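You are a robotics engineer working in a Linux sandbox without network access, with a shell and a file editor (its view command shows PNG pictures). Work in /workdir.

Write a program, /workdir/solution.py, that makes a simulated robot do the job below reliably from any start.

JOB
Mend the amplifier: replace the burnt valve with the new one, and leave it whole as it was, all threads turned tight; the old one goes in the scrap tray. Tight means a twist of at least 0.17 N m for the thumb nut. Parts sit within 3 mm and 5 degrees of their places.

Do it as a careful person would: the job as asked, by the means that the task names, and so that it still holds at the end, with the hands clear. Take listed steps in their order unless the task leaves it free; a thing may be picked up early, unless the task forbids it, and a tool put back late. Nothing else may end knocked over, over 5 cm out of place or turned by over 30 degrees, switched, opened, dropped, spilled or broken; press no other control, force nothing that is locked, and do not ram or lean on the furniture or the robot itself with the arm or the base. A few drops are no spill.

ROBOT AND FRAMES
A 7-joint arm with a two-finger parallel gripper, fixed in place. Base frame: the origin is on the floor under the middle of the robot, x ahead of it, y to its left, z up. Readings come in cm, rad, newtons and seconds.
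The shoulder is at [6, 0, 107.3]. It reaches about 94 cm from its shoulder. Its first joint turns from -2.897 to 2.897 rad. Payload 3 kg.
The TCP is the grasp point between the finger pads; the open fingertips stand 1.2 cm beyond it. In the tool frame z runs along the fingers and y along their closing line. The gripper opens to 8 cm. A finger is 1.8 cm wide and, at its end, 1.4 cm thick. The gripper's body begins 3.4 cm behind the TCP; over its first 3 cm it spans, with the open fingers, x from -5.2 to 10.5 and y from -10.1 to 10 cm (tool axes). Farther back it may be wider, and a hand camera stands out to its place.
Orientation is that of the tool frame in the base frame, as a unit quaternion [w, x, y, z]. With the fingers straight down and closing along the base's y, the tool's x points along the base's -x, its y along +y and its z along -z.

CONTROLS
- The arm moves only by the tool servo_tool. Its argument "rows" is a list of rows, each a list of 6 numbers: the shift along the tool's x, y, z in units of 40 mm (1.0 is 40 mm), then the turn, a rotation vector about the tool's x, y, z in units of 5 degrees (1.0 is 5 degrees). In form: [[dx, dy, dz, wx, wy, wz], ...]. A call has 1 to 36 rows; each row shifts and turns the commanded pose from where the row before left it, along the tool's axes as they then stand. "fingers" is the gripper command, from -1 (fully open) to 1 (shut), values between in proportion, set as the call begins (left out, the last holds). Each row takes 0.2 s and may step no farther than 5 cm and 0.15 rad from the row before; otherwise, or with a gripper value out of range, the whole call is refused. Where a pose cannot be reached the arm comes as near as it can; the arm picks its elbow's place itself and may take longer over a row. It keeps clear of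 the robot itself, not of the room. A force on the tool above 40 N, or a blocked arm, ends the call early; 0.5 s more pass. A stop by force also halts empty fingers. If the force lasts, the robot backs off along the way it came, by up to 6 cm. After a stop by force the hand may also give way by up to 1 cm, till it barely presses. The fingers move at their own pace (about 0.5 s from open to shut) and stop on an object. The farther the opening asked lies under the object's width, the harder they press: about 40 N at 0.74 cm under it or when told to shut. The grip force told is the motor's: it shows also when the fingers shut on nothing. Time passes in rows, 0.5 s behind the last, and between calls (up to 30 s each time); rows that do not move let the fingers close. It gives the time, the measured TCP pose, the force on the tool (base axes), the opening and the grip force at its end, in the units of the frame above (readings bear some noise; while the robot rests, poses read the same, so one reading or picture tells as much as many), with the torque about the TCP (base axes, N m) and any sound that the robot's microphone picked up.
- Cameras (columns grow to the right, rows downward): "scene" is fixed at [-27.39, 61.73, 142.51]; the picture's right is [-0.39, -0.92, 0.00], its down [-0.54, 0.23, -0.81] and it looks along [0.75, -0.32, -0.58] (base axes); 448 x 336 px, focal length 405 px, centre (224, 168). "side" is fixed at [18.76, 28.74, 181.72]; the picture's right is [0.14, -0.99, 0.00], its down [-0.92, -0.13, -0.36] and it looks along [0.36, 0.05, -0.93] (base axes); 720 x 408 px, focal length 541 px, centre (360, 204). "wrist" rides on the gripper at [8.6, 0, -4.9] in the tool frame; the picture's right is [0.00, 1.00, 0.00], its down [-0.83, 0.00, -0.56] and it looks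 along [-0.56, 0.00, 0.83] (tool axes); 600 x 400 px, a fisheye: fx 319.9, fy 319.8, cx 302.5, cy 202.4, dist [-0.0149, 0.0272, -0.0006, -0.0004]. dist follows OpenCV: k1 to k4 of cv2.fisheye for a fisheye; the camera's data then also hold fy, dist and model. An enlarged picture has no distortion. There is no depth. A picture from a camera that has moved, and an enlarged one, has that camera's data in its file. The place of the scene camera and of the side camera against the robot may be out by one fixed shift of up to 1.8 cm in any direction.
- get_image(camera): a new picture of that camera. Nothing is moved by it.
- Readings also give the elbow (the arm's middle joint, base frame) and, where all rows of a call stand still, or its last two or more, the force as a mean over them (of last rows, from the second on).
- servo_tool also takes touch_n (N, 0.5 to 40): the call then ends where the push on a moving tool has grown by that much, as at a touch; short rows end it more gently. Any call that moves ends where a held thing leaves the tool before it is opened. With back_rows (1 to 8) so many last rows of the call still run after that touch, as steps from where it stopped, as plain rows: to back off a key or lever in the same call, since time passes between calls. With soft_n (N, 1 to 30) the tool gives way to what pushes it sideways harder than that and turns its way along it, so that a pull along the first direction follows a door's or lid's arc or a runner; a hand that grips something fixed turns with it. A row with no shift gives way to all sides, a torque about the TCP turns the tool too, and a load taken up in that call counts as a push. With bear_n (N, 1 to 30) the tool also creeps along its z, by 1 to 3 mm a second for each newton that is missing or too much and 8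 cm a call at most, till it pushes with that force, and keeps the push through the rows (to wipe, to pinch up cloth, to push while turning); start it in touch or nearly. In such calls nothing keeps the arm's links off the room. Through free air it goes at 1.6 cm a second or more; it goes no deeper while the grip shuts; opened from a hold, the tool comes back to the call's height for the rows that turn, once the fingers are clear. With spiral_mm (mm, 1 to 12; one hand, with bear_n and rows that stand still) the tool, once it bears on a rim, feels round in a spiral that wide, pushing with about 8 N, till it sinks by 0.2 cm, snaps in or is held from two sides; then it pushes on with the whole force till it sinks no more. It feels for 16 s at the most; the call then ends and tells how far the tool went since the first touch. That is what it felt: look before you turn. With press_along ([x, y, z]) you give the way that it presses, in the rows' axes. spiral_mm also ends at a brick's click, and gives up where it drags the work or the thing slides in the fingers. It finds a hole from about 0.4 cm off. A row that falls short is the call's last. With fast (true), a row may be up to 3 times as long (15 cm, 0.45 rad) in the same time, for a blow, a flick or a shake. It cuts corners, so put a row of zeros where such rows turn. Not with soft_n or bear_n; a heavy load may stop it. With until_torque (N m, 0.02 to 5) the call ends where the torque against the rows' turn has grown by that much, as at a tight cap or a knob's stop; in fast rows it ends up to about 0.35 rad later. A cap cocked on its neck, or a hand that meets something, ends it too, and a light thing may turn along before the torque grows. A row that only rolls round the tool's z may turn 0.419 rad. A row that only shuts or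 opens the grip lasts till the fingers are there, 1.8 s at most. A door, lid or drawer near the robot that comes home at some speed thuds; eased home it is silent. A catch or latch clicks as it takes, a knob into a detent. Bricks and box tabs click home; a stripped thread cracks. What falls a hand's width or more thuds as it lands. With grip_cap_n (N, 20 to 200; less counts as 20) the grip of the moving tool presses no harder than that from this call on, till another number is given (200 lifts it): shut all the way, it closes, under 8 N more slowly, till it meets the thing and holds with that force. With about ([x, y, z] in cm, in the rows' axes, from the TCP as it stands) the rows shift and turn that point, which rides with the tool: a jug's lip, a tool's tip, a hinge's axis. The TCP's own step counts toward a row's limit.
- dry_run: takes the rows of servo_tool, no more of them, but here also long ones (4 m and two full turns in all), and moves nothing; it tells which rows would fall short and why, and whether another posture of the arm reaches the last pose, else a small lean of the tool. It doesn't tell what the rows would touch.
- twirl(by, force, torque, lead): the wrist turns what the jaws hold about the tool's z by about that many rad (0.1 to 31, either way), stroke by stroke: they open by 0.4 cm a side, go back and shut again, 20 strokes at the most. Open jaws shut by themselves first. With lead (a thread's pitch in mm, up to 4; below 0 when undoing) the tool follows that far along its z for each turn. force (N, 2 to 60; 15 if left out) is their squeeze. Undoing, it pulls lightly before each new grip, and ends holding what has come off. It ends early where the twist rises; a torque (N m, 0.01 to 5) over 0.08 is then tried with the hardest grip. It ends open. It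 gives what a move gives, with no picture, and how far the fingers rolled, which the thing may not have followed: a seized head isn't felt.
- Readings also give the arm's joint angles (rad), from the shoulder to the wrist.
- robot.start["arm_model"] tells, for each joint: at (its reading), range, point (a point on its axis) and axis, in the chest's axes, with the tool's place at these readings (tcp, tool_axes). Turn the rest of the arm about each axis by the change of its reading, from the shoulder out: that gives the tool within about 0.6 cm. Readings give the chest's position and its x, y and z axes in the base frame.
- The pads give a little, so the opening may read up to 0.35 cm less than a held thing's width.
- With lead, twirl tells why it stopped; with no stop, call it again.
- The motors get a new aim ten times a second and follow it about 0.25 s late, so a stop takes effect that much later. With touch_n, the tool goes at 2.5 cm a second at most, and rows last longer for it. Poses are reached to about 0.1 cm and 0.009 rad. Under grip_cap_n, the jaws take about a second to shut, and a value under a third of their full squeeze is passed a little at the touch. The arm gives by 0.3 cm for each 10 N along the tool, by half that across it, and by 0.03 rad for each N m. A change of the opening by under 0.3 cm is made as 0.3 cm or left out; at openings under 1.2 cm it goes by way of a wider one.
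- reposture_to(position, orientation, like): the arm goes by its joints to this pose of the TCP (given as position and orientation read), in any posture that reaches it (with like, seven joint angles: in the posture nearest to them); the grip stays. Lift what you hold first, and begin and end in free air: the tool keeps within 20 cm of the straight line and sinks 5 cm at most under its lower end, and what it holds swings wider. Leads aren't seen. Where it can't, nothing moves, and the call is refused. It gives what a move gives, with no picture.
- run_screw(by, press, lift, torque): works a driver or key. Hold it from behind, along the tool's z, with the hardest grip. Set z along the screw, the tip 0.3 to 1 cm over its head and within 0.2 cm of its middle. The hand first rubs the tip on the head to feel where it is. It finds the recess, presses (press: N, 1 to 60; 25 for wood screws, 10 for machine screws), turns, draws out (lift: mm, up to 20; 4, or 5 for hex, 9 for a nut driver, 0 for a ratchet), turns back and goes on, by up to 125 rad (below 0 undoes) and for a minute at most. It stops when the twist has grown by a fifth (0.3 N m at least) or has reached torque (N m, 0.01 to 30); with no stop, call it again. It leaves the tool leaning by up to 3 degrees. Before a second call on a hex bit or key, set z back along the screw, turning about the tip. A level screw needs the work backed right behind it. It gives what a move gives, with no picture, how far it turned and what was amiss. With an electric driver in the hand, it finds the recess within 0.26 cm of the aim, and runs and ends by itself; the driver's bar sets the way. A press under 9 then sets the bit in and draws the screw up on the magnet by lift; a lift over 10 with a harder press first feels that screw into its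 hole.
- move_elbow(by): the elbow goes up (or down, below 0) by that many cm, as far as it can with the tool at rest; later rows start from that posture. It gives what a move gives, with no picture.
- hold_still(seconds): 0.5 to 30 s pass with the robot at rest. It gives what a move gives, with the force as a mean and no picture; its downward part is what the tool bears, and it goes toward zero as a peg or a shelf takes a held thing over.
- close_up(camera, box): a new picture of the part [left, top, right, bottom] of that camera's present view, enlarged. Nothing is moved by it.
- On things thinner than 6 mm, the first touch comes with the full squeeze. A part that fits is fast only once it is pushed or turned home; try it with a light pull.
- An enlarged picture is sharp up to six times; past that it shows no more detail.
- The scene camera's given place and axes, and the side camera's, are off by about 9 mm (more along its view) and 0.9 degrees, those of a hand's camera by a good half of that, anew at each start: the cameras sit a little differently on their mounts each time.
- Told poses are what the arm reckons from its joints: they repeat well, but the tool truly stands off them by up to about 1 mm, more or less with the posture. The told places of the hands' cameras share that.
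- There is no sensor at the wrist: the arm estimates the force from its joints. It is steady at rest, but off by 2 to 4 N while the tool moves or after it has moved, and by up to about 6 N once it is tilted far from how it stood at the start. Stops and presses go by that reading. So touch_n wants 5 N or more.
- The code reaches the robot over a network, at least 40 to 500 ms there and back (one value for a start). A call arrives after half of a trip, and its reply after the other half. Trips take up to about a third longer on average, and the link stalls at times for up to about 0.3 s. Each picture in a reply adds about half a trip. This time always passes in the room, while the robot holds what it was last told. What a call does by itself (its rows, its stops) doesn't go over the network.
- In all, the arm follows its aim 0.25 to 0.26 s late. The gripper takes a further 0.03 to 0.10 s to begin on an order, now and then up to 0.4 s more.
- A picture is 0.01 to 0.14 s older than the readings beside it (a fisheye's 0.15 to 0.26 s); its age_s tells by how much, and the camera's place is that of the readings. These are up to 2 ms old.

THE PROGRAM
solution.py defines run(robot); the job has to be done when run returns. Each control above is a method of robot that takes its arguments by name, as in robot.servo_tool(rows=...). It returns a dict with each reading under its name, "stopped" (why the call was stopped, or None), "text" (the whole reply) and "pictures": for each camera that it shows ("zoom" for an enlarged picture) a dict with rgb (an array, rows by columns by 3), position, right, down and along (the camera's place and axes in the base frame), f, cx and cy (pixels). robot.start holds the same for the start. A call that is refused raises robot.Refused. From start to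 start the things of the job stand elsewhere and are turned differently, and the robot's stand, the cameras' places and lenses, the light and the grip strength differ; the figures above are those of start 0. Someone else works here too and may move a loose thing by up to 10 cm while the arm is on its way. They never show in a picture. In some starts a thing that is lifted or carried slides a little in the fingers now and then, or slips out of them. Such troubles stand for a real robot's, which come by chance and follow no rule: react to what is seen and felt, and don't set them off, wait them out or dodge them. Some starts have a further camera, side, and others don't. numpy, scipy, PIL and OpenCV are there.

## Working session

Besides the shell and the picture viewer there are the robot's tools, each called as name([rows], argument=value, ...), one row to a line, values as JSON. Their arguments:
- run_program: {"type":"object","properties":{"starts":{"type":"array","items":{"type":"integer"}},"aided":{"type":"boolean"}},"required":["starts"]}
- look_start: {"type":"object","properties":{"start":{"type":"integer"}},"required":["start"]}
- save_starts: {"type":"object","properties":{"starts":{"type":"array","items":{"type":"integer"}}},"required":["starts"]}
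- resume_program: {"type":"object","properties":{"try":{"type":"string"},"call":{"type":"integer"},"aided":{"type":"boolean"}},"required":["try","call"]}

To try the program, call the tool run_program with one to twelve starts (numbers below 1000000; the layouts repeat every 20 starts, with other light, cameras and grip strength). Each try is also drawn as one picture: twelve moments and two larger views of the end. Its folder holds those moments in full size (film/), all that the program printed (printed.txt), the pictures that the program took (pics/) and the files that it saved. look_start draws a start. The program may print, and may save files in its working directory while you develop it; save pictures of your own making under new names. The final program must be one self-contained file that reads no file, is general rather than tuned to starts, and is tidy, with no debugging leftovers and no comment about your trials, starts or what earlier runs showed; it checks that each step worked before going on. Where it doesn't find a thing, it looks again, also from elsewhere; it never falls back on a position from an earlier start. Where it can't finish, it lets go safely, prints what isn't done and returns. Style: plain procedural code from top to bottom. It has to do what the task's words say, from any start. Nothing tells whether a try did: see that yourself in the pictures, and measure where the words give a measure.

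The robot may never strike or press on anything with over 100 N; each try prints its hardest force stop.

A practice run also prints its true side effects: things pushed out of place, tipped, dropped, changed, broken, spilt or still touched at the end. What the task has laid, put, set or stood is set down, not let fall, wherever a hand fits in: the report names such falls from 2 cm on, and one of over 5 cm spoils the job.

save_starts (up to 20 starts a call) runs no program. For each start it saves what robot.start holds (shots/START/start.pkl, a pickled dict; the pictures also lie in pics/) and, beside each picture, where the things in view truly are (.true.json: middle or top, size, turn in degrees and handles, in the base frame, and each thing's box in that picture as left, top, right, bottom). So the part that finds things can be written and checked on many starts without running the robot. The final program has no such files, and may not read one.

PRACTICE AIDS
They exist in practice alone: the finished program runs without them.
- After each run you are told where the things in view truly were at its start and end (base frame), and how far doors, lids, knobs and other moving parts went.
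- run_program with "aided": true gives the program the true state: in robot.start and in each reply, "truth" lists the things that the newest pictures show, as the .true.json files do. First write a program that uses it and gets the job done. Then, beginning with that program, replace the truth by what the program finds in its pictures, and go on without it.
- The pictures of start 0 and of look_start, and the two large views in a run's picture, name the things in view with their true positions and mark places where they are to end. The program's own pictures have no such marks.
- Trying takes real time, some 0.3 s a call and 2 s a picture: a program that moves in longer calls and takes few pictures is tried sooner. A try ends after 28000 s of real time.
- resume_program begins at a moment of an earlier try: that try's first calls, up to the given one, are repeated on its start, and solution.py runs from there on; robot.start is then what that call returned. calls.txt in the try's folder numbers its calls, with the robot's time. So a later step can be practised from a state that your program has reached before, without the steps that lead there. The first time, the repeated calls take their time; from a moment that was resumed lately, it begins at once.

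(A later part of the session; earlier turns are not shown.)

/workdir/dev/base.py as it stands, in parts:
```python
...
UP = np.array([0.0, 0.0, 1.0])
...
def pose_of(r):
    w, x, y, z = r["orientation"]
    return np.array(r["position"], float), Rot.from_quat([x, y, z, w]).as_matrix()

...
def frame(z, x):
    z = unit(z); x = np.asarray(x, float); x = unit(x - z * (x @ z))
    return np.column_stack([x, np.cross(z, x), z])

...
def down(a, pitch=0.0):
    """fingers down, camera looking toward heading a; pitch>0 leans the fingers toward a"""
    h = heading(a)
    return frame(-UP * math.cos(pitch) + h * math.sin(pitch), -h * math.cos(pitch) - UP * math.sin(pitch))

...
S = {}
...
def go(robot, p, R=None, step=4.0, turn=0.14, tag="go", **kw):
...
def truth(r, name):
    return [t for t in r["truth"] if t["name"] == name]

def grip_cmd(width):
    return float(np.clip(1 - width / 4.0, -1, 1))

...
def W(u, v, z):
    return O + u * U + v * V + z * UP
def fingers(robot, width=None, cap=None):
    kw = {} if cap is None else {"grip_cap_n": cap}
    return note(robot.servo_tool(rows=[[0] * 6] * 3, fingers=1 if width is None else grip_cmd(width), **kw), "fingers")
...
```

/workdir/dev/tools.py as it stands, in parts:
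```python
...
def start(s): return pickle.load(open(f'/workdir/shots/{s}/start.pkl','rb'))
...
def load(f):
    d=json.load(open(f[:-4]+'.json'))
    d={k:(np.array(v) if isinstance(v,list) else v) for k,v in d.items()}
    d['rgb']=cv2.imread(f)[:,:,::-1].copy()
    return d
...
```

View /workdir/tmp/m.png

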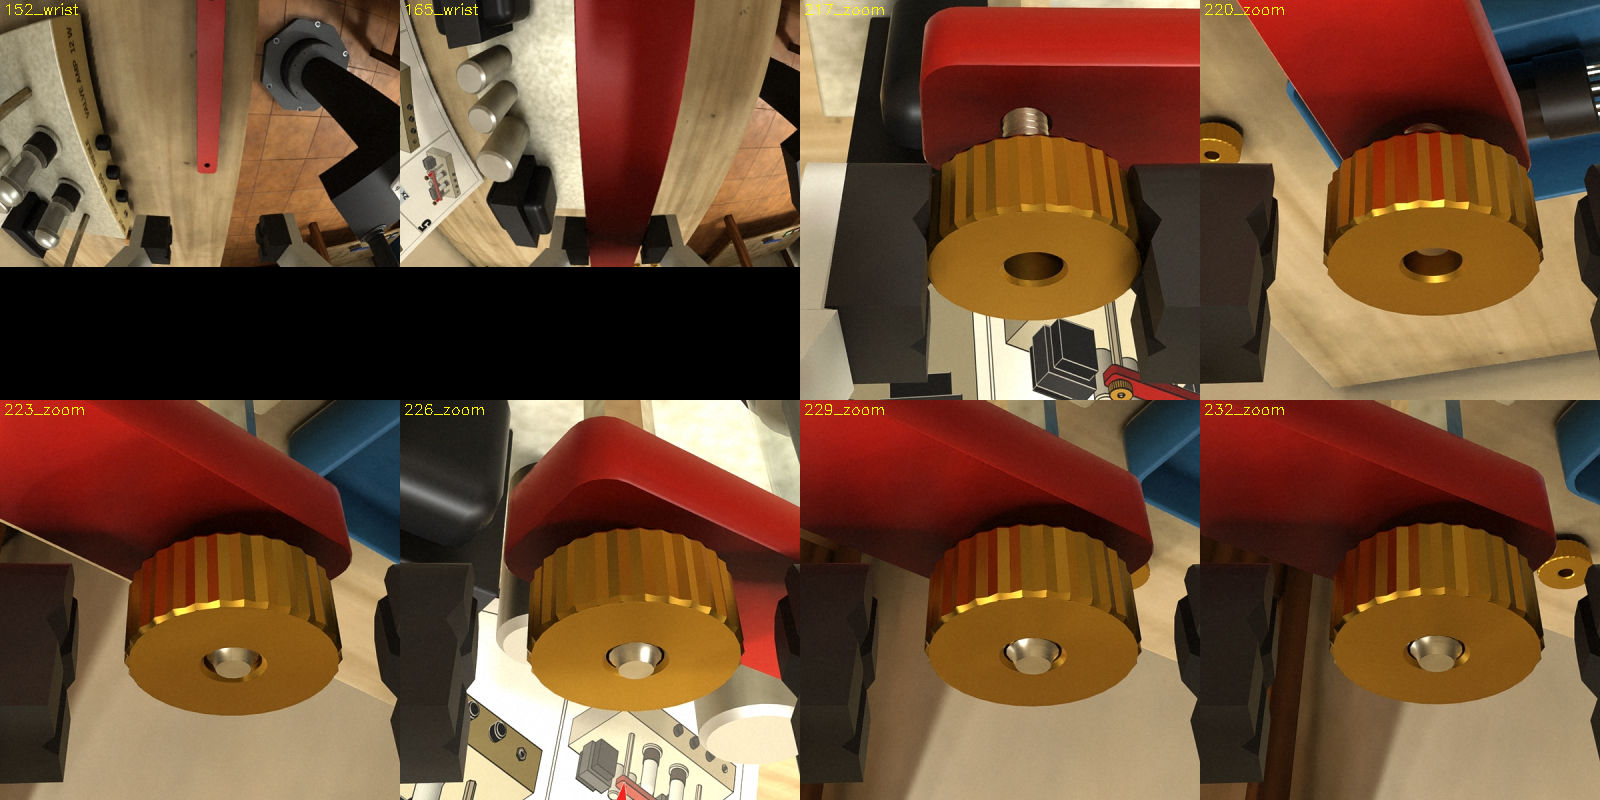

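```bash
cd /workdir
grep -n twirl runs/014_start0/calls.txt | tail -5; cat dev/base.py > solution.py; cat >> solution.py <<'EOF'

def run(robot):
    S["last"] = robot.start
    robot.get_image(camera="wrist")
    go(robot, W(9.2, 0, 90.35), down(A))
    r = fingers(robot, None, 200)
    for k in range(45):
        r = robot.servo_tool(rows=[[0, 0, 0, 0, 0, 0.2 if k < 25 else 0.6]] + [[0] * 6] * 2)
        p, R = pose_of(r)
        print(k, "yaw %.1f" % math.degrees(math.atan2(R[1, 0], R[0, 0])), r["moment"], r["mean force"], r["grip_force"], r["gripper_width"], [t["yaw"] for t in truth(r, "thumb nut")], r["stopped"], r.get("heard"))
        if r.get("heard"):
            break
EOF
```

```text
188:188 734.7 s twirl
190:190 795.8 s twirl
192:192 860.5 s twirl
194:194 924.0 s twirl
196:196 993.8 s twirl
```

resume_program(try="runs/014_start0", call=192, aided=true)

```text
start 0: the program ran to its end; ended at 939 s after 48 calls; force stops 0; side effects: retainer nut is still touched; picture: runs/015_start0/film.png
truly, at the start (base frame, cm): retainer bar middle [53.3, 39.8, 88.4], turned -45.0 degrees; valve middle [50.7, 42.3, 83.2], turned -45.0 degrees; valve middle [25.7, 62.0, 75.5], turned 104.0 degrees; thumb nut middle [46.7, 46.3, 89.5], turned -45.0 degrees; thumb nut middle [59.8, 33.3, 89.5], turned -45.0 degrees; burnt valve middle [55.8, 37.3, 83.2], turned -45.0 degrees; scrap tray top [70.9, 20.7, 74.4], turned -45.0 degrees
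truly, at the end (base frame, cm): retainer bar middle [53.3, 39.8, 88.4], turned -45.0 degrees; valve middle [50.7, 42.3, 83.2], turned -45.0 degrees; valve middle [55.8, 37.3, 83.2], turned 134.0 degrees; thumb nut middle [59.8, 33.3, 89.5], turned 82.0 degrees; thumb nut middle [61.0, 10.9, 74.6], turned 131.0 degrees; burnt valve middle [70.8, 20.5, 75.9], turned -38.0 degrees; scrap tray top [70.9, 20.7, 74.4], turned -45.0 degrees; valve amplifier middle [55.6, 42.1, 82.1], turned -45.0 degrees; scrap tray middle [70.9, 20.7, 75.5], turned -45.0 degrees; amplifier leaflet middle [78.9, 60.9, 87.3], turned -36.0 degrees; valve holder middle [32.7, 54.6, 75.1], turned -45.0 degrees
 40.3 2.41 [85.0, 131.0] None None
17 yaw -152.8 [-0.04, -0.02, 0.37] [0.54, 0.05, 0.55] 40.2 2.41 [85.0, 131.0] None None
18 yaw -153.7 [0.01, -0.08, 0.14] [0.4, -0.19, 0.56] 39.7 2.41 [85.0, 131.0] None None
19 yaw -154.6 [-0.06, -0.16, 0.17] [0.39, -0.31, 0.2] 39.6 2.41 [85.0, 131.0] None None
20 yaw -155.8 [0.22, -0.02, 0.21] [0.05, -0.22, -0.26] 40.4 2.41 [85.0, 131.0] None None
21 yaw -156.8 [-0.04, -0.08, 0.33] [0.32, -0.21, -0.42] 40.1 2.41 [85.0, 131.0] None None
22 yaw -157.7 [-0.07, -0.14, 0.17] [-0.03, -0.22, -0.24] 40.4 2.41 [85.0, 131.0] None None
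23 yaw -158.6 [-0.13, -0.18, 0.25] [-0.17, 0.18, -0.28] 40.3 2.41 [85.0, 131.0] None None
24 yaw -159.8 [0.01, -0.16, 0.29] [-0.59, -0.1, -0.3] 39.8 2.41 [85.0, 131.0] None None
25 yaw -162.9 [-0.2, -0.18, 0.11] [-0.42, 0.57, -0.08] 39.9 2.38 [85.0, 131.0] None None
26 yaw -166.1 [-0.02, -0.02, 0.07] [0.21, 0.72, -0.42] 39.5 2.35 [85.0, 131.0] None None
27 yaw -168.7 [-0.33, -0.11, 0.04] [0.43, 0.76, 0.3] 40.5 2.35 [85.0, 131.0] None None
28 yaw -171.6 [-0.22, -0.08, 0.33] [0.42, 0.74, -0.45] 39.8 2.35 [85.0, 131.0] None None
29 yaw -174.3 [0.06, 0.01, 0.41] [0.84, 0.3, -0.41] 40.1 2.35 [84.0, 131.0] None None
30 yaw -177.4 [-0.2, -0.03, 0.45] [0.59, -0.25, -0.06] 40.0 2.38 [84.0, 131.0] None None
31 yaw 179.3 [-0.23, -0.05, 0.34] [0.44, 0.45, 0.03] 39.8 2.38 [83.0, 131.0] None None
32 yaw 176.4 [0.11, -0.13, 0.12] [0.3, 0.74, -0.75] 39.8 2.41 [83.0, 131.0] None None
33 yaw 173.2 [0.05, -0.08, 0.18] [0.44, -0.22, -0.78] 40.3 2.41 [83.0, 131.0] None None
34 yaw 170.2 [0.02, -0.11, 0.19] [-0.52, -0.84, -0.95] 40.0 2.41 [83.0, 131.0] None None
35 yaw 167.1 [-0.22, -0.09, 0.05] [-0.41, 0.18, -0.74] 39.8 2.38 [83.0, 131.0] None None
36 yaw 164.0 [-0.18, -0.07, -0.03] [-0.58, -0.08, 0.15] 40.0 2.38 [83.0, 131.0] None None
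37 yaw 161.2 [-0.21, 0.0, -0.05] [-0.29, -0.32, 0.27] 39.9 2.35 [83.0, 131.0] None None
38 yaw 158.5 [-0.16, -0.02, 0.07] [-0.43, -0.59, 0.15] 40.0 2.35 [83.0, 131.0] None None
39 yaw 155.5 [-0.2, 0.04, 0.17] [-0.1, -0.07, 0.99] 40.5 2.35 [83.0, 131.0] None None
40 yaw 152.7 [-0.13, 0.12, 0.25] [-0.71, -0.45, 1.52] 40.4 2.38 [83.0, 131.0] None None
41 yaw 149.7 [0.18, -0.26, 0.22] [-0.2, -0.46, 1.54] 40.2 2.38 [82.0, 131.0] None None
42 yaw 146.2 [0.01, 0.09, 0.25] [0.05, -0.58, 1.63] 40.2 2.41 [82.0, 131.0] None None
43 yaw 143.3 [0.27, -0.11, 0.19] [0.83, -1.07, 1.93] 40.3 2.41 [82.0, 131.0] None None
44 yaw 140.1 [0.18, 0.1, 0.21] [1.51, -1.07, 0.84] 39.7 2.41 [82.0, 131.0] None None
```

```bash
cd /workdir; head -24 runs/015_start0/printed.txt | cut -c1-170; python3 - <<'EOF'
import re,ast
for l in open('/workdir/runs/014_start0/printed.txt'):
    if l.startswith('twirl'): print(l[:130])
EOF
```

```text
go t=863.4 [59.83, 33.3, 90.38] F [0.1, 1.3, 0.6] M [-0.08, -0.04, 0.06] w 3.77 0.1 q [0.387, 0.463, 0.178, 1.887, -0.103, 0.805, -0.162] stop: None
     err [0.07 0.01 0.03] 0.0082
fingers t=865.3 [59.8, 33.33, 90.35] F [-1.1, 1.7, 0.6] M [0.06, 0.06, 0.16] w 2.38 40.2 q [0.387, 0.463, 0.18, 1.887, -0.105, 0.805, -0.168] stop: None
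0 yaw -135.6 [0.06, 0.06, 0.24] [-0.01, 1.57, 0.73] 40.3 2.38 [94.0, 131.0] None None
1 yaw -136.6 [-0.27, -0.07, 0.38] [0.35, 1.24, 0.7] 39.7 2.38 [93.0, 131.0] None None
2 yaw -137.5 [-0.11, 0.03, 0.4] [0.3, 1.28, 0.71] 40.1 2.38 [92.0, 131.0] None None
3 yaw -138.6 [-0.33, -0.14, 0.28] [0.34, 1.15, 0.82] 40.0 2.38 [91.0, 131.0] None None
4 yaw -139.5 [-0.19, -0.06, 0.46] [0.31, 0.94, 1.24] 40.0 2.38 [90.0, 131.0] None None
5 yaw -140.4 [-0.26, -0.15, 0.31] [0.2, 0.77, 1.27] 40.5 2.38 [90.0, 131.0] None None
6 yaw -141.7 [-0.02, -0.01, 0.41] [0.57, 0.53, 1.47] 39.7 2.35 [88.0, 131.0] None None
7 yaw -142.4 [-0.23, -0.13, 0.43] [0.67, 0.44, 1.5] 40.0 2.35 [88.0, 131.0] None None
8 yaw -143.5 [-0.22, -0.09, 0.37] [0.7, 0.27, 1.55] 39.7 2.38 [88.0, 131.0] None None
9 yaw -144.4 [-0.22, -0.12, 0.43] [0.53, 0.39, 1.61] 39.5 2.38 [87.0, 131.0] None None
10 yaw -145.4 [-0.26, -0.1, 0.32] [0.46, 0.53, 1.82] 40.1 2.38 [87.0, 131.0] None None
11 yaw -146.6 [-0.06, -0.03, 0.42] [0.47, 0.68, 1.74] 40.2 2.38 [86.0, 131.0] None None
12 yaw -147.4 [-0.18, -0.13, 0.43] [0.55, 0.77, 1.56] 39.4 2.38 [86.0, 131.0] None None
13 yaw -148.8 [-0.17, -0.09, 0.42] [0.45, 0.63, 1.1] 40.7 2.38 [86.0, 131.0] None None
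14 yaw -149.5 [0.05, 0.02, 0.39] [0.5, 0.59, 1.0] 39.8 2.41 [86.0, 131.0] None None
15 yaw -150.6 [0.15, 0.03, 0.27] [0.69, 0.36, 0.9] 40.0 2.41 [85.0, 131.0] None None
16 yaw -151.4 [-0.18, -0.12, 0.29] [0.75, 0.51, 0.9] 40.3 2.41 [85.0, 131.0] None None
17 yaw -152.8 [-0.04, -0.02, 0.37] [0.54, 0.05, 0.55] 40.2 2.41 [85.0, 131.0] None None
18 yaw -153.7 [0.01, -0.08, 0.14] [0.4, -0.19, 0.56] 39.7 2.41 [85.0, 131.0] None None
19 yaw -154.6 [-0.06, -0.16, 0.17] [0.39, -0.31, 0.2] 39.6 2.41 [85.0, 131.0] None None
20 yaw -155.8 [0.22, -0.02, 0.21] [0.05, -0.22, -0.26] 40.4 2.41 [85.0, 131.0] None None
twirl t=734.7 [59.75, 33.26, 90.81] F [0.0, -0.7, 0.6] M [0.06, 0.01, 0.0] w 3.77 0.1 q [0.579, 0.45, -0.026, 1.885, 0.01, 0.817, 
twirl t=795.8 [59.75, 33.35, 90.55] F [0.3, -0.7, -0.6] M [0.04, -0.03, 0.04] w 3.77 0.0 q [0.915, 0.489, -0.391, 1.878, 0.255, 0.
twirl t=860.5 [59.75, 33.26, 90.53] F [-0.2, -0.6, 0.2] M [0.01, -0.04, 0.01] w 3.77 0.2 q [0.3, 0.469, 0.274, 1.885, -0.168, 0.81
twirl t=924.0 [59.73, 33.31, 90.58] F [0.7, -1.2, -0.4] M [0.13, 0.08, 0.02] w 3.77 0.1 q [1.101, 0.541, -0.602, 1.868, 0.403, 0.8
twirl t=993.8 [59.71, 33.33, 90.64] F [0.2, -0.5, -0.3] M [0.04, 0.07, 0.08] w 3.77 0.2 q [1.22, 0.593, -0.744, 1.857, 0.525, 0.90
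```

```bash
cd /workdir; cat dev/base.py > solution.py; cat >> solution.py <<'EOF'

def run(robot):
    S["last"] = robot.start
    robot.get_image(camera="wrist")
    def show(tag, r):
        S["last"] = r
        p, R = pose_of(r)
        print(tag, r["t"], "q7 %.2f" % r["joint angles"][6], r["position"], "Mz", r["moment"][2], r["ft_force"], r["gripper_width"], [(t["yaw"], t["centre"][2]) for t in truth(r, "thumb nut")][:1], (r["stopped"] or "")[:40], r.get("heard"))
        return r
    for s in range(4):
        q7 = S["last"]["joint angles"][6]
        n = math.ceil((q7 + 2.8) / 0.4)
        show("back", robot.servo_tool(rows=[[0, 0, 0, 0, 0, -math.degrees((q7 + 2.8) / n) / 5]] * n, fingers=grip_cmd(3.6)))
        p, R = pose_of(S["last"])
        go(robot, W(9.2, 0, 90.3), frame(-UP, R[:, 0]))
        show("shut", robot.servo_tool(rows=[[0] * 6] * 2, fingers=1, grip_cap_n=200))
        if s < 2:
            for k in range(2):
                r = show("turn", robot.servo_tool(rows=[[0, 0, 0.001, 0, 0, 3.0]] * 8, until_torque=0.2))
        else:
            for k in range(14):
                r = show("turn", robot.servo_tool(rows=[[0, 0, 0, 0, 0, 1.0]] * (3 if s == 2 else 1)))
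        show("open", robot.servo_tool(rows=[[0] * 6] * 2, fingers=grip_cmd(3.6)))
EOF
```

```text
(no output)
```

resume_program(try="runs/014_start0", call=190, aided=true)

```text
start 0: the program ran to its end; ended at 876 s after 49 calls; force stops 0; side effects: none; picture: runs/016_start0/film.png
truly, at the start (base frame, cm): retainer bar middle [53.3, 39.8, 88.4], turned -45.0 degrees; valve middle [50.7, 42.3, 83.2], turned -45.0 degrees; valve middle [25.7, 62.0, 75.5], turned 104.0 degrees; thumb nut middle [46.7, 46.3, 89.5], turned -45.0 degrees; thumb nut middle [59.8, 33.3, 89.5], turned -45.0 degrees; burnt valve middle [55.8, 37.3, 83.2], turned -45.0 degrees; scrap tray top [70.9, 20.7, 74.4], turned -45.0 degrees
truly, at the end (base frame, cm): retainer bar middle [53.3, 39.8, 88.4], turned -45.0 degrees; valve middle [50.7, 42.3, 83.2], turned -45.0 degrees; valve middle [55.8, 37.2, 83.2], turned 134.0 degrees; thumb nut middle [59.8, 33.3, 89.5], turned 81.0 degrees; thumb nut middle [61.0, 10.9, 74.6], turned 131.0 degrees; burnt valve middle [70.8, 20.5, 75.9], turned -38.0 degrees; scrap tray top [70.9, 20.7, 74.4], turned -45.0 degrees; valve amplifier middle [55.6, 42.1, 82.1], turned -45.0 degrees; scrap tray middle [70.9, 20.7, 75.5], turned -45.0 degrees; amplifier leaflet middle [78.9, 60.9, 87.3], turned -36.0 degrees; valve holder middle [32.7, 54.6, 75.1], turned -45.0 degrees
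.5 q7 -0.81 [59.73, 33.31, 90.23] Mz 0.1 [0.0, -0.8, 1.2] 2.41 [(83.0, 89.5)]  None
turn 841.2 q7 -0.56 [59.77, 33.34, 90.22] Mz 0.17 [1.6, 1.2, -1.7] 2.35 [(83.0, 89.5)]  None
turn 842.9 q7 -0.32 [59.74, 33.3, 90.22] Mz 0.3 [1.8, 0.2, 0.5] 2.41 [(83.0, 89.5)]  None
turn 844.7 q7 -0.08 [59.75, 33.3, 90.22] Mz 0.32 [1.9, 1.3, 0.0] 2.35 [(83.0, 89.5)]  None
turn 846.4 q7 0.17 [59.75, 33.29, 90.22] Mz 0.33 [-1.3, -0.1, 2.2] 2.41 [(83.0, 89.5)]  None
turn 848.0 q7 0.42 [59.77, 33.29, 90.22] Mz 0.25 [1.4, -0.6, 1.2] 2.35 [(83.0, 89.5)]  None
turn 849.6 q7 0.67 [59.76, 33.28, 90.22] Mz 0.22 [0.6, -0.2, 0.2] 2.41 [(82.0, 89.5)]  None
open 851.2 q7 0.66 [59.76, 33.27, 90.23] Mz 0.07 [0.4, 0.4, 0.7] 3.6 [(82.0, 89.5)]  None
back 854.1 q7 -2.55 [59.76, 33.27, 90.29] Mz -0.06 [0.6, -0.2, 0.1] 3.6 [(82.0, 89.5)]  None
go t=855.4 [59.74, 33.32, 90.27] F [0.0, 0.0, 0.3] M [0.01, -0.01, -0.03] w 3.6 0.0 q [0.07, 0.518, 0.525, 1.887, -0.34, 0.824, -2.545] stop: None
     err [-0.02  0.03 -0.03] 0.0109
shut 857.0 q7 -2.54 [59.75, 33.26, 90.27] Mz -0.02 [0.1, -1.4, 0.4] 2.35 [(82.0, 89.5)]  None
turn 858.2 q7 -2.48 [59.8, 33.26, 90.27] Mz 0.24 [3.0, -0.5, -0.5] 2.35 [(82.0, 89.5)]  None
turn 859.5 q7 -2.40 [59.74, 33.26, 90.27] Mz 0.32 [0.0, -5.0, -0.1] 2.38 [(82.0, 89.5)]  None
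turn 860.7 q7 -2.33 [59.8, 33.26, 90.26] Mz 0.22 [-0.7, -4.3, 0.5] 2.38 [(82.0, 89.5)]  None
turn 861.9 q7 -2.25 [59.75, 33.26, 90.26] Mz 0.12 [-0.8, -3.6, -0.4] 2.41 [(82.0, 89.5)]  None
turn 863.1 q7 -2.16 [59.81, 33.24, 90.25] Mz 0.04 [-0.1, -3.9, 1.2] 2.38 [(82.0, 89.5)]  None
turn 864.3 q7 -2.08 [59.76, 33.26, 90.25] Mz 0.06 [1.2, -3.1, -0.1] 2.35 [(82.0, 89.5)]  None
turn 865.5 q7 -2.00 [59.78, 33.25, 90.25] Mz 0.21 [-0.8, -5.9, -0.2] 2.35 [(82.0, 89.5)]  None
turn 866.8 q7 -1.93 [59.77, 33.25, 90.24] Mz 0.36 [-1.1, -4.4, 1.5] 2.35 [(81.0, 89.5)]  None
turn 868.1 q7 -1.84 [59.77, 33.24, 90.24] Mz 0.33 [-0.4, -4.4, 1.6] 2.38 [(81.0, 89.5)]  None
turn 869.3 q7 -1.76 [59.78, 33.24, 90.24] Mz 0.32 [0.0, -2.8, 0.6] 2.41 [(81.0, 89.5)]  None
turn 870.5 q7 -1.68 [59.76, 33.26, 90.24] Mz 0.2 [-2.3, -4.1, -0.2] 2.38 [(81.0, 89.5)]  None
turn 871.7 q7 -1.59 [59.74, 33.31, 90.22] Mz 0.05 [-3.1, -5.1, 1.9] 2.35 [(81.0, 89.5)]  None
turn 873.0 q7 -1.51 [59.71, 33.36, 90.22] Mz 0.3 [-0.8, -1.3, 1.5] 2.35 [(81.0, 89.5)]  None
turn 874.2 q7 -1.44 [59.75, 33.3, 90.22] Mz 0.49 [0.7, 0.3, 0.5] 2.35 [(81.0, 89.5)]  None
open 875.9 q7 -1.43 [59.78, 33.39, 90.22] Mz 0.06 [-0.8, -0.9, 0.7] 3.57 [(81.0, 89.5)]  None
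```

```bash
cd /workdir; d=$(ls -d runs/* | tail -1); grep -v '^go\|^  ' $d/printed.txt | head -34
```

```text
back 800.3 q7 -2.47 [59.76, 33.46, 90.55] Mz 0.07 [2.2, -1.2, -0.3] 3.77 [(-21.0, 89.6)]  None
shut 803.1 q7 -2.46 [59.7, 33.28, 90.32] Mz -0.04 [1.3, 2.2, -0.1] 2.38 [(-20.0, 89.6)]  None
turn 806.9 q7 -0.51 [59.73, 33.3, 90.28] Mz 0.19 [-0.6, 1.7, 0.7] 2.38 [(-140.0, 89.6)] stopped in row 8: the torque grew by the None
turn 809.7 q7 1.45 [59.75, 33.26, 90.24] Mz 0.18 [0.7, -1.1, 1.5] 2.35 [(107.0, 89.5)]  None
open 811.5 q7 1.45 [59.75, 33.26, 90.24] Mz 0.14 [1.3, -0.8, 1.5] 3.54 [(107.0, 89.5)]  None
back 814.8 q7 -2.51 [59.76, 33.32, 90.33] Mz 0.07 [1.4, 0.6, -1.0] 3.54 [(107.0, 89.5)]  None
shut 817.6 q7 -2.51 [59.74, 33.28, 90.26] Mz -0.04 [1.1, -0.3, 0.0] 2.35 [(107.0, 89.5)]  None
turn 819.1 q7 -2.34 [59.73, 33.28, 90.26] Mz 0.09 [-0.2, -0.6, -0.6] 2.35 [(102.0, 89.5)] stopped in row 3: the torque grew by the None
turn 820.5 q7 -2.18 [59.74, 33.28, 90.26] Mz -0.08 [-0.2, -0.3, 1.0] 2.35 [(91.0, 89.5)] stopped in row 2: the torque grew by the None
open 822.3 q7 -2.18 [59.74, 33.28, 90.26] Mz -0.05 [1.0, 0.3, 0.3] 3.65 [(91.0, 89.5)]  None
back 823.7 q7 -2.75 [59.73, 33.26, 90.29] Mz -0.02 [0.8, -0.9, -0.6] 3.65 [(91.0, 89.5)]  None
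shut 826.6 q7 -2.75 [59.76, 33.29, 90.26] Mz -0.02 [-0.2, -4.1, 1.7] 2.35 [(91.0, 89.5)]  None
turn 828.3 q7 -2.52 [59.77, 33.28, 90.26] Mz 0.51 [1.7, -2.0, 0.0] 2.35 [(87.0, 89.5)]  None
turn 829.8 q7 -2.27 [59.76, 33.27, 90.25] Mz 0.2 [1.5, 0.7, -0.1] 2.41 [(85.0, 89.5)]  None
turn 831.4 q7 -2.03 [59.74, 33.27, 90.25] Mz 0.26 [0.9, -0.3, 0.8] 2.35 [(85.0, 89.5)]  None
turn 833.0 q7 -1.78 [59.75, 33.26, 90.25] Mz 0.25 [-1.9, -1.7, 0.4] 2.41 [(84.0, 89.5)]  None
turn 834.6 q7 -1.54 [59.74, 33.26, 90.24] Mz 0.31 [0.6, -1.7, 1.7] 2.35 [(84.0, 89.5)]  None
turn 836.3 q7 -1.29 [59.72, 33.3, 90.24] Mz 0.18 [-0.7, -2.0, 3.3] 2.41 [(84.0, 89.5)]  None
turn 837.9 q7 -1.05 [59.72, 33.32, 90.23] Mz 0.19 [-2.5, -2.0, -0.5] 2.35 [(84.0, 89.5)]  None
turn 839.5 q7 -0.81 [59.73, 33.31, 90.23] Mz 0.1 [0.0, -0.8, 1.2] 2.41 [(83.0, 89.5)]  None
turn 841.2 q7 -0.56 [59.77, 33.34, 90.22] Mz 0.17 [1.6, 1.2, -1.7] 2.35 [(83.0, 89.5)]  None
turn 842.9 q7 -0.32 [59.74, 33.3, 90.22] Mz 0.3 [1.8, 0.2, 0.5] 2.41 [(83.0, 89.5)]  None
turn 844.7 q7 -0.08 [59.75, 33.3, 90.22] Mz 0.32 [1.9, 1.3, 0.0] 2.35 [(83.0, 89.5)]  None
turn 846.4 q7 0.17 [59.75, 33.29, 90.22] Mz 0.33 [-1.3, -0.1, 2.2] 2.41 [(83.0, 89.5)]  None
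turn 848.0 q7 0.42 [59.77, 33.29, 90.22] Mz 0.25 [1.4, -0.6, 1.2] 2.35 [(83.0, 89.5)]  None
turn 849.6 q7 0.67 [59.76, 33.28, 90.22] Mz 0.22 [0.6, -0.2, 0.2] 2.41 [(82.0, 89.5)]  None
open 851.2 q7 0.66 [59.76, 33.27, 90.23] Mz 0.07 [0.4, 0.4, 0.7] 3.6 [(82.0, 89.5)]  None
back 854.1 q7 -2.55 [59.76, 33.27, 90.29] Mz -0.06 [0.6, -0.2, 0.1] 3.6 [(82.0, 89.5)]  None
shut 857.0 q7 -2.54 [59.75, 33.26, 90.27] Mz -0.02 [0.1, -1.4, 0.4] 2.35 [(82.0, 89.5)]  None
turn 858.2 q7 -2.48 [59.8, 33.26, 90.27] Mz 0.24 [3.0, -0.5, -0.5] 2.35 [(82.0, 89.5)]  None
turn 859.5 q7 -2.40 [59.74, 33.26, 90.27] Mz 0.32 [0.0, -5.0, -0.1] 2.38 [(82.0, 89.5)]  None
turn 860.7 q7 -2.33 [59.8, 33.26, 90.26] Mz 0.22 [-0.7, -4.3, 0.5] 2.38 [(82.0, 89.5)]  None
turn 861.9 q7 -2.25 [59.75, 33.26, 90.26] Mz 0.12 [-0.8, -3.6, -0.4] 2.41 [(82.0, 89.5)]  None
turn 863.1 q7 -2.16 [59.81, 33.24, 90.25] Mz 0.04 [-0.1, -3.9, 1.2] 2.38 [(82.0, 89.5)]  None
```

```bash
cd /workdir
mkdir -p dev/src; cat > dev/src/10_core.py <<'EOF'
"""Replace the burnt valve of the amplifier and put the amplifier together again.

Lengths are in cm and angles in rad. "Bench" coordinates (u, v, z) have their origin on the floor
under the middle of the retainer bar, with u along the bar and v toward the amplifier's back.
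"""
import math
from types import SimpleNamespace

import cv2
import numpy as np
from scipy import ndimage
from scipy.optimize import least_squares
from scipy.spatial.transform import Rotation

UP = np.array([0.0, 0.0, 1.0])
DEG = math.pi / 180
STILL = [0.0] * 6

S = SimpleNamespace()  # the robot, its last reading and what has been found so far


class Trouble(Exception):
    """A step cannot be finished."""


class Dropped(Exception):
    """The held thing has left the fingers."""


# ---------------------------------------------------------------- geometry

def unit(v):
    v = np.asarray(v, float)
    return v / np.linalg.norm(v)


def wrap(angle):
    return (angle + math.pi) % (2 * math.pi) - math.pi


def level(heading):
    return np.array([math.cos(heading), math.sin(heading), 0.0])


def heading_of(v):
    return math.atan2(v[1], v[0])


def turn(vector):
    return Rotation.from_rotvec(vector).as_matrix()


def turn_between(a, b):
    """The rotation vector, in the axes of frame a, that takes it to frame b."""
    return Rotation.from_matrix(a.T @ b).as_rotvec()


def hand(heading, pitch=0.0, roll=0.0):
    """Fingers down with the camera looking toward heading; pitch leans the fingers that way."""
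    ahead = level(heading)
    upright = np.column_stack([-ahead, np.cross(UP, ahead), -UP])
    return upright @ turn([0, -pitch, 0]) @ turn([roll, 0, 0])


def bench(u, v, z):
    return S.origin + u * level(S.back - math.pi / 2) + v * level(S.back) + z * UP


def on_bench(points):
    """Bench coordinates of base-frame points."""
    axes = np.column_stack([level(S.back - math.pi / 2), level(S.back), UP])
    return (np.asarray(points, float) - S.origin) @ axes


# ---------------------------------------------------------------- the arm's kinematics

def read_arm_model(start):
    model = start["arm_model"]
    chest = np.array(start["chest position"], float)
    S.joint_zero = np.array(model["at"])
    S.joint_low, S.joint_high = np.array(model["range"]).T
    S.joint_points = np.array(model["point"]) + chest
    S.joint_axes = np.array([unit(a) for a in model["axis"]])
    S.tool_zero = (np.array(model["tcp"]) + chest, np.array(model["tool_axes"]).T)
    S.shoulder = S.joint_points[0]


def forward(q):
    """Tool position and frame at joint angles q, with each joint's point and axis."""
    turns = turn(S.joint_axes * (q - S.joint_zero)[:, None])
    frame, shift = np.eye(3), np.zeros(3)
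    points, axes = np.zeros((7, 3)), np.zeros((7, 3))
    for i in range(7):
        points[i] = frame @ S.joint_points[i] + shift
        axes[i] = frame @ S.joint_axes[i]
        frame = frame @ turns[i]
        shift = points[i] - frame @ S.joint_points[i]
    return frame @ S.tool_zero[0] + shift, frame @ S.tool_zero[1], points, axes


def inverse(position, frame, q, steps=25):
    """Joint angles near q that reach the pose, with the elbow kept high; None if there are none."""
    q = np.array(q, float)
    for step in range(steps):
        p, R, points, axes = forward(q)
        error = np.concatenate([(position - p) / 30, R @ turn_between(R, frame)])
        if step > 1 and np.linalg.norm(error) < 0.004:
            return q
        jacobian = np.vstack([np.cross(axes, p - points).T / 30, axes.T])
        inverted = jacobian.T @ np.linalg.inv(jacobian @ jacobian.T + 1e-3 * np.eye(6))
        wish = np.zeros(7)
        wish[2] = -0.5 * q[2] if step < steps - 8 else 0.0
        change = inverted @ error + wish - inverted @ (jacobian @ wish)
        change *= min(1.0, 0.4 / max(np.abs(change).max(), 1e-9))
        q = np.clip(q + change, S.joint_low, S.joint_high)
    return None


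def split(position, frame):
    """A frame as lean from upright and heading, the heading unwrapped over the last joint's range."""
    axis = np.cross(-UP, frame[:, 2])
    lean = axis / max(np.linalg.norm(axis), 1e-9) * math.acos(np.clip(-frame[2, 2], -1, 1))
    heading = heading_of(-(turn(-lean) @ frame)[:, 0])
    middle = heading_of(position - S.shoulder) - (S.joint_low[6] + S.joint_high[6]) / 2
    return lean, middle + wrap(heading - middle)


def path(start, goal, step=4.0):
    """Poses along a straight line that turn the hand the way its last joint allows."""
    (p0, R0), (p1, R1) = start, goal
    (lean0, heading0), (lean1, heading1) = split(p0, R0), split(p1, R1)
    if abs(wrap(heading1 - heading0)) < 0.3:
        heading1 = heading0 + wrap(heading1 - heading0)
    angle = np.linalg.norm(lean1 - lean0) + abs(heading1 - heading0)
    count = max(1, math.ceil(np.linalg.norm(p1 - p0) / step), math.ceil(angle / 0.14))
    return [(p0 + (p1 - p0) * s,
             turn(lean0 + (lean1 - lean0) * s) @ hand(heading0 + (heading1 - heading0) * s))
            for s in np.arange(1, count + 1) / count]


def posture(position, frame):
    """Joint angles for a pose that is leaned into from an upright hand; None if out of reach."""
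    lean, heading = split(position, frame)
    bearing = heading_of(position - S.shoulder)
    q = np.array([bearing, 0.5, 0.0, 1.9, 0.0, 0.8, np.clip(bearing - heading, S.joint_low[6], S.joint_high[6])])
    count = 1 + int(np.linalg.norm(lean) / 0.3)
    for s in np.arange(1, count + 1) / count:
        reached = inverse(position, turn(lean * s) @ hand(heading), q)
        q = q if reached is None else reached
    return reached


# ---------------------------------------------------------------- moving

def take_reading(reply):
    w, x, y, z = reply["orientation"]
    S.reading = reply
    S.position = np.array(reply["position"], float)
    S.frame = Rotation.from_quat([x, y, z, w]).as_matrix()
    S.force = np.array(reply.get("mean force") or reply["ft_force"], float)
    S.width = reply["gripper_width"]
    S.stopped = reply["stopped"] or ""
    S.heard += str(reply.get("heard") or "")
    return reply


def aim_at_reading():
    """Take the measured pose for the commanded one, after a call that moved that by itself."""
    S.aim = (S.position.copy(), S.frame.copy())


def servo(rows, **options):
    take_reading(S.robot.servo_tool(rows=[[float(x) for x in row] for row in rows], **options))
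    if S.holding and S.width < 0.6:
        S.holding = None
        aim_at_reading()
        raise Dropped()


def move(position, frame=None, step=4.0, loaded=False, **options):
    """Go straight to a pose; False if the move was stopped. loaded: the hand may end under load."""
    goal = (np.asarray(position, float), S.aim[1] if frame is None else frame)
    rows, (p0, R0) = [], S.aim
    for p1, R1 in path(S.aim, goal, step):
        rows.append([*(R0.T @ (p1 - p0) / 4.0), *(turn_between(R0, R1) / (5 * DEG))])
        p0, R0 = p1, R1
    for first in range(0, len(rows), 36):
        servo(rows[first:first + 36], **options)
        if S.stopped:
            aim_at_reading()
            return False
    S.aim = goal
    if not loaded:
        shift, twist = S.position - goal[0], turn_between(goal[1], S.frame)
        share = 1.0 if np.linalg.norm(shift) > 0.2 or np.linalg.norm(twist) > 0.02 else 0.25
        S.aim = (goal[0] + share * shift, goal[1] @ turn(share * twist))
    return True


def opening(width):
    return float(np.clip(1 - width / 4.0, -1, 1))
EOF
cat > dev/debug.py <<'EOF'


# ======== development only
class _Log:
    def __init__(self, robot):
        self._r = robot; self.Refused = robot.Refused; self.start = robot.start; self.n = 0; self.saved = 0
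    def __getattr__(self, name):
        f = getattr(self._r, name)
        def call(**kw):
            r = f(**kw)
            self.n += 1
            if "truth" in r: S.truth = r["truth"]
            if "position" in r:
                p = np.array(r["position"])
                b = np.round(on_bench(p), 2).tolist() if hasattr(S, "origin") else p
                o = {k: (len(v) if k == "rows" else round(v, 2) if isinstance(v, float) else v) for k, v in kw.items() if k not in ("like", "position", "orientation")}
                print("   #%d %.0fs %s %s -> %s F%s Mz%.2f w%.2f g%.0f q%s %s %s" % (self.n, r["t"], name[:6], o, b, r["ft_force"], r["moment"][2], r["gripper_width"], r["grip_force"], np.round(r["joint angles"], 2).tolist(), (r["stopped"] or "")[:110], r.get("heard") or ""))
            else:
                print("   #%d %s %s" % (self.n, name, {k: v for k, v in kw.items() if k != "rows"}))
                if r.get("pictures"):
                    import pickle
                    pic = dict(next(iter(r["pictures"].values())))
                    pic["rgb"] = cv2.imencode(".png", pic["rgb"])[1].tobytes()
                    st = {k: v for k, v in vars(S).items() if k not in ("robot", "reading")}
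                    st["reading"] = {k: v for k, v in getattr(S, "reading", {}).items() if k != "pictures"}
                    pickle.dump((pic, st), open("p%03d.pkl" % self.n, "wb"))
            return r
        return call

_run = run
def run(robot):
    _run(_Log(robot))
EOF
cat dev/src/10_core.py > solution.py; cat >> solution.py <<'EOF'

def run(robot):
    S.robot, S.holding, S.heard = robot, None, ""
    take_reading(robot.start); aim_at_reading(); read_arm_model(robot.start)
    b = [t for t in robot.start["truth"] if t["name"] == "retainer bar"][0]
    S.origin = np.array(b["centre"][:2] + [0.0]); S.back = b["yaw"] * DEG + math.pi / 2
    A = S.back
    move(S.position * [1, 1, 0] + UP * 112)
    move(bench(0, -8, 110), hand(A))
    take_reading(robot.move_elbow(by=30)); aim_at_reading()
    robot.get_image(camera="wrist")
    for (u, v, z), a, pitch in (((0, -1, 99), 0, 0), ((-3.4, 0, 101), -90, 0), ((-6, 0, 98), -60, 20), ((3.4, 0, 101), 90, 0), ((0, 0, 100), 160, 0), ((-3, 0, 101), 90, -25)):
        move(bench(u, v, z), hand(A + a * DEG, pitch * DEG))
        robot.get_image(camera="wrist")
        print(posture(S.position, S.frame).round(2), forward(np.array(S.reading["joint angles"]))[0] - S.position)
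    for u in (16, -24):
        move(bench(u, -10, 104), hand(A, -20 * DEG))
        robot.get_image(camera="wrist")
    c = np.array([t for t in S.truth if t["name"] == "valve" and t["tilt"] > 45][0]["centre"])
    move(c + UP * 23 + level(A) * 3, hand(A, -15 * DEG))
    robot.get_image(camera="wrist")
EOF
cat dev/debug.py >> solution.py
```

```text
(no output)
```

run_program(starts=[0,1], aided=true)

```text
start 0: the program ran to its end; ended at 44 s after 22 calls; force stops 0; side effects: none; picture: runs/017_start0/film.png
truly, at the start (base frame, cm): retainer bar middle [53.3, 39.8, 88.4], turned -45.0 degrees; valve middle [50.7, 42.3, 83.2], turned -45.0 degrees; valve middle [25.7, 62.0, 75.5], turned 104.0 degrees; thumb nut middle [46.7, 46.3, 89.5], turned -45.0 degrees; thumb nut middle [59.8, 33.3, 89.5], turned -45.0 degrees; burnt valve middle [55.8, 37.3, 83.2], turned -45.0 degrees; scrap tray top [70.9, 20.7, 74.4], turned -45.0 degrees
truly, at the end (base frame, cm): retainer bar middle [53.3, 39.8, 88.4], turned -45.0 degrees; valve middle [50.7, 42.3, 83.2], turned -45.0 degrees; valve middle [25.7, 62.0, 75.5], turned 104.0 degrees; thumb nut middle [46.7, 46.3, 89.5], turned -45.0 degrees; thumb nut middle [59.8, 33.3, 89.5], turned -45.0 degrees; burnt valve middle [55.8, 37.3, 83.2], turned -45.0 degrees; scrap tray top [70.9, 20.7, 74.4], turned -45.0 degrees; valve holder middle [32.8, 54.7, 75.1], turned -45.0 degrees; knurled bushing middle [10.2, 69.3, 74.4], turned -45.0 degrees; knurled bushing middle [6.5, 65.6, 74.4], turned -45.0 degrees; knurled bushing middle [6.5, 73.0, 74.4], turned -45.0 degrees; knurled bushing middle [2.8, 69.3, 74.4], turned -45.0 degrees; bone nut middle [-0.5, 75.9, 75.1], turned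 45.0 degrees; valve amplifier middle [55.6, 42.1, 82.1], turned -45.0 degrees
   #1 1s servo_ {'rows': 1} -> [25.58, -38.67, 112.02] F[1.5, -2.1, 0.5] Mz0.07 w8.00 g0 q[-0.12, -0.54, -0.03, 2.47, -0.02, 1.21, -0.13]  
   #2 4s servo_ {'rows': 11} -> [-0.05, -7.95, 110.07] F[0.1, -2.7, 0.0] Mz-0.02 w8.00 g0 q[0.29, -0.05, 0.4, 2.05, 0.02, 1.14, -0.11]  
   #3 6s move_e {'by': 30} -> [-0.04, -7.98, 110.08] F[0.1, -2.4, -0.1] Mz-0.02 w8.00 g0 q[0.29, -0.05, 0.4, 2.05, 0.02, 1.14, -0.11]  
   #4 get_image {'camera': 'wrist'}
   #5 8s servo_ {'rows': 4} -> [0.01, -0.97, 98.95] F[0.4, -0.3, 0.6] Mz0.15 w8.00 g0 q[0.33, 0.28, 0.39, 1.94, -0.13, 0.95, -0.0]  
   #6 get_image {'camera': 'wrist'}
[ 0.7   0.26  0.    1.94  0.    0.94 -0.09] [0.01368287 0.05301673 0.06373889]
   #7 12s servo_ {'rows': 12} -> [-3.42, 0.08, 101.03] F[-0.2, -0.1, 0.6] Mz0.03 w8.00 g0 q[0.54, 0.27, 0.23, 1.89, -0.07, 0.99, 1.59]  
   #8 get_image {'camera': 'wrist'}
[0.75 0.26 0.   1.89 0.   0.99 1.54] [ 0.03266943 -0.04814173  0.02068954]
   #9 16s servo_ {'rows': 7} -> [-5.94, 0.01, 97.98] F[1.1, -1.2, 0.3] Mz0.04 w8.00 g0 q[0.64, 0.25, 0.22, 2.04, -0.54, 0.77, 1.48]  
   #10 get_image {'camera': 'wrist'}
[ 0.93  0.24 -0.08  2.04 -0.44  0.74  1.42] [0.03035887 0.0170779  0.05084818]
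   #11 22s servo_ {'rows': 22} -> [3.42, -0.01, 100.95] F[-1.0, -0.2, 1.0] Mz0.00 w8.00 g0 q[0.14, 0.32, 0.55, 1.86, -0.19, 1.01, -1.6]  
   #12 get_image {'camera': 'wrist'}
[ 0.64  0.27  0.    1.87  0.01  0.99 -1.73] [0.01918129 0.02971859 0.08465587]
   #13 26s servo_ {'rows': 9} -> [0.01, 0.02, 99.99] F[0.8, -1.4, 0.9] Mz-0.03 w8.00 g0 q[0.03, 0.36, 0.73, 1.88, -0.29, 1.0, -2.69]  
   #14 get_image {'camera': 'wrist'}
[ 0.7   0.27 -0.    1.9  -0.    0.96 -2.88] [-0.01066324 -0.00497467  0.0082796 ]
   #15 30s servo_ {'rows': 12} -> [-2.98, -0.0, 101.02] F[0.8, 0.2, -0.5] Mz-0.04 w8.00 g0 q[0.41, 0.32, 0.49, 1.85, -0.65, 1.15, -1.15]  
   #16 get_image {'camera': 'wrist'}
[ 0.92  0.29 -0.06  1.87 -0.48  1.07 -1.25] [-0.00138473  0.00490573 -0.01014231]
   #17 35s servo_ {'rows': 16} -> [15.97, -9.79, 103.99] F[-0.7, 0.3, -0.7] Mz0.11 w8.00 g0 q[0.2, 0.27, 0.26, 1.76, -0.18, 1.46, -0.27]  
   #18 get_image {'camera': 'wrist'}
   #19 40s servo_ {'rows': 10} -> [-23.91, -10.28, 104.08] F[0.6, -2.0, 0.7] Mz0.10 w8.00 g0 q[0.59, 0.25, 0.55, 1.82, -0.01, 1.43, 0.36]  
   #20 get_image {'camera': 'wrist'}
   #21 42s servo_ {'rows': 4} -> [-35.26, -0.86, 98.46] F[-0.8, -0.2, -0.6] Mz0.06 w8.00 g0 q[0.85, 0.7, 0.52, 1.33, -0.2, 1.43, 0.56]  
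   #22 get_image {'camera': 'wrist'}

start 1: the program ran to its end; ended at 35 s after 22 calls; force stops 0; side effects: none; picture: runs/017_start1/film.png
truly, at the start (base frame, cm): retainer bar middle [32.7, -46.2, 88.4], turned -135.0 degrees; valve middle [35.3, -43.6, 83.2], turned -135.0 degrees; valve middle [36.6, -25.4, 75.5], turned -147.0 degrees; thumb nut middle [39.2, -39.7, 89.5], turned -135.0 degrees; thumb nut middle [26.2, -52.7, 89.5], turned -135.0 degrees; burnt valve middle [30.2, -48.7, 83.2], turned -135.0 degrees; scrap tray top [13.6, -63.9, 74.4], turned -135.0 degrees; valve amplifier middle [35.1, -48.5, 82.1], turned -135.0 degrees
truly, at the end (base frame, cm): retainer bar middle [32.7, -46.2, 88.4], turned -135.0 degrees; valve middle [35.3, -43.6, 83.2], turned -135.0 degrees; valve middle [36.6, -25.4, 75.5], turned -147.0 degrees; thumb nut middle [39.2, -39.7, 89.5], turned -135.0 degrees; thumb nut middle [26.2, -52.7, 89.5], turned -135.0 degrees; burnt valve middle [30.2, -48.7, 83.2], turned -135.0 degrees; scrap tray top [13.6, -63.9, 74.4], turned -135.0 degrees; valve holder middle [47.6, -25.7, 75.1], turned -135.0 degrees; valve amplifier middle [35.1, -48.5, 82.1], turned -135.0 degrees; amplifier leaflet middle [59.6, -59.1, 87.3], turned -135.0 degrees; knurled bushing middle [62.2, -3.1, 74.4], turned -135.0 degrees; knurled bushing middle [58.5, 0.6, 74.4], turned -135.0 degrees
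ws': 1} -> [0.62, -17.35, 112.03] F[-0.1, 0.2, 0.5] Mz-0.01 w7.99 g0 q[-1.16, -0.58, -0.02, 2.51, -0.01, 1.22, -1.18]  
   #2 3s servo_ {'rows': 6} -> [-0.06, -7.98, 110.04] F[0.3, -0.6, -0.4] Mz-0.05 w7.99 g0 q[-1.25, -0.3, 0.14, 2.31, 0.04, 1.13, -0.34]  
   #3 4s move_e {'by': 30} -> [-0.06, -8.0, 110.03] F[0.4, -0.5, -0.4] Mz-0.04 w7.99 g0 q[-1.25, -0.3, 0.14, 2.31, 0.04, 1.13, -0.34]  
   #4 get_image {'camera': 'wrist'}
   #5 6s servo_ {'rows': 4} -> [-0.05, -1.0, 98.97] F[0.3, 2.1, 1.2] Mz-0.06 w7.99 g0 q[-1.21, 0.03, 0.16, 2.26, -0.01, 0.85, -0.26]  
   #6 get_image {'camera': 'wrist'}
[-1.05  0.03 -0.    2.26 -0.    0.85 -0.26] [0.02971375 0.00184753 0.00918822]
   #7 10s servo_ {'rows': 12} -> [-3.32, 0.04, 101.02] F[0.2, -1.3, 0.5] Mz-0.13 w7.99 g0 q[-1.12, 0.01, 0.13, 2.23, 0.0, 0.91, 1.37]  
   #8 get_image {'camera': 'wrist'}
[-0.99  0.01  0.    2.23  0.    0.9   1.37] [ 1.54219747e-05  9.93437597e-03 -6.64312676e-03]
   #9 12s servo_ {'rows': 7} -> [-5.99, 0.04, 98.04] F[0.2, 0.6, 1.1] Mz-0.21 w7.99 g0 q[-1.07, -0.02, 0.17, 2.41, -0.5, 0.59, 1.33]  
   #10 get_image {'camera': 'wrist'}
[-0.88 -0.02 -0.02  2.41 -0.51  0.59  1.34] [ 0.01097053 -0.01294181  0.00999916]
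   #11 18s servo_ {'rows': 22} -> [3.42, -0.01, 101.0] F[2.0, 1.0, 0.5] Mz-0.12 w7.99 g0 q[-1.1, 0.05, -0.0, 2.17, -0.0, 0.92, -1.89]  
   #12 get_image {'camera': 'wrist'}
[-1.11  0.05 -0.    2.17 -0.    0.91 -1.89] [-0.05852154 -0.0241549  -0.01501962]
   #13 21s servo_ {'rows': 9} -> [0.04, 0.04, 100.08] F[0.5, -0.8, 1.1] Mz-0.11 w7.99 g0 q[-1.07, 0.04, 0.02, 2.21, -0.0, 0.89, -3.06]  
   #14 get_image {'camera': 'wrist'}
[-1.05  0.04 -0.    2.21 -0.    0.89 -3.05] [-0.08799219 -0.00991388 -0.03572024]
   #15 24s servo_ {'rows': 12} -> [-2.97, 0.01, 100.99] F[0.9, 0.6, 0.2] Mz-0.27 w7.99 g0 q[-0.94, 0.01, 0.06, 2.25, -0.55, 0.92, -1.31]  
   #16 get_image {'camera': 'wrist'}
[-0.88  0.01 -0.    2.25 -0.55  0.92 -1.31] [-0.02581743 -0.00884155  0.03623856]
   #17 29s servo_ {'rows': 16} -> [16.06, -10.05, 104.01] F[1.7, -0.8, 0.2] Mz-0.11 w7.99 g0 q[-1.14, 0.1, -0.21, 2.0, -0.16, 1.35, -0.51]  
   #18 get_image {'camera': 'wrist'}
   #19 33s servo_ {'rows': 11} -> [-23.95, -9.95, 103.97] F[-0.5, -0.6, 0.7] Mz-0.21 w7.99 g0 q[-0.84, -0.12, 0.26, 2.25, 0.1, 1.36, 0.16]  
   #20 get_image {'camera': 'wrist'}
   #21 35s servo_ {'rows': 3} -> [-17.46, -8.96, 98.52] F[1.1, 0.8, -0.5] Mz-0.01 w7.99 g0 q[-0.89, -0.1, 0.18, 2.38, 0.04, 1.12, 0.05]  
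   #22 get_image {'camera': 'wrist'}
```

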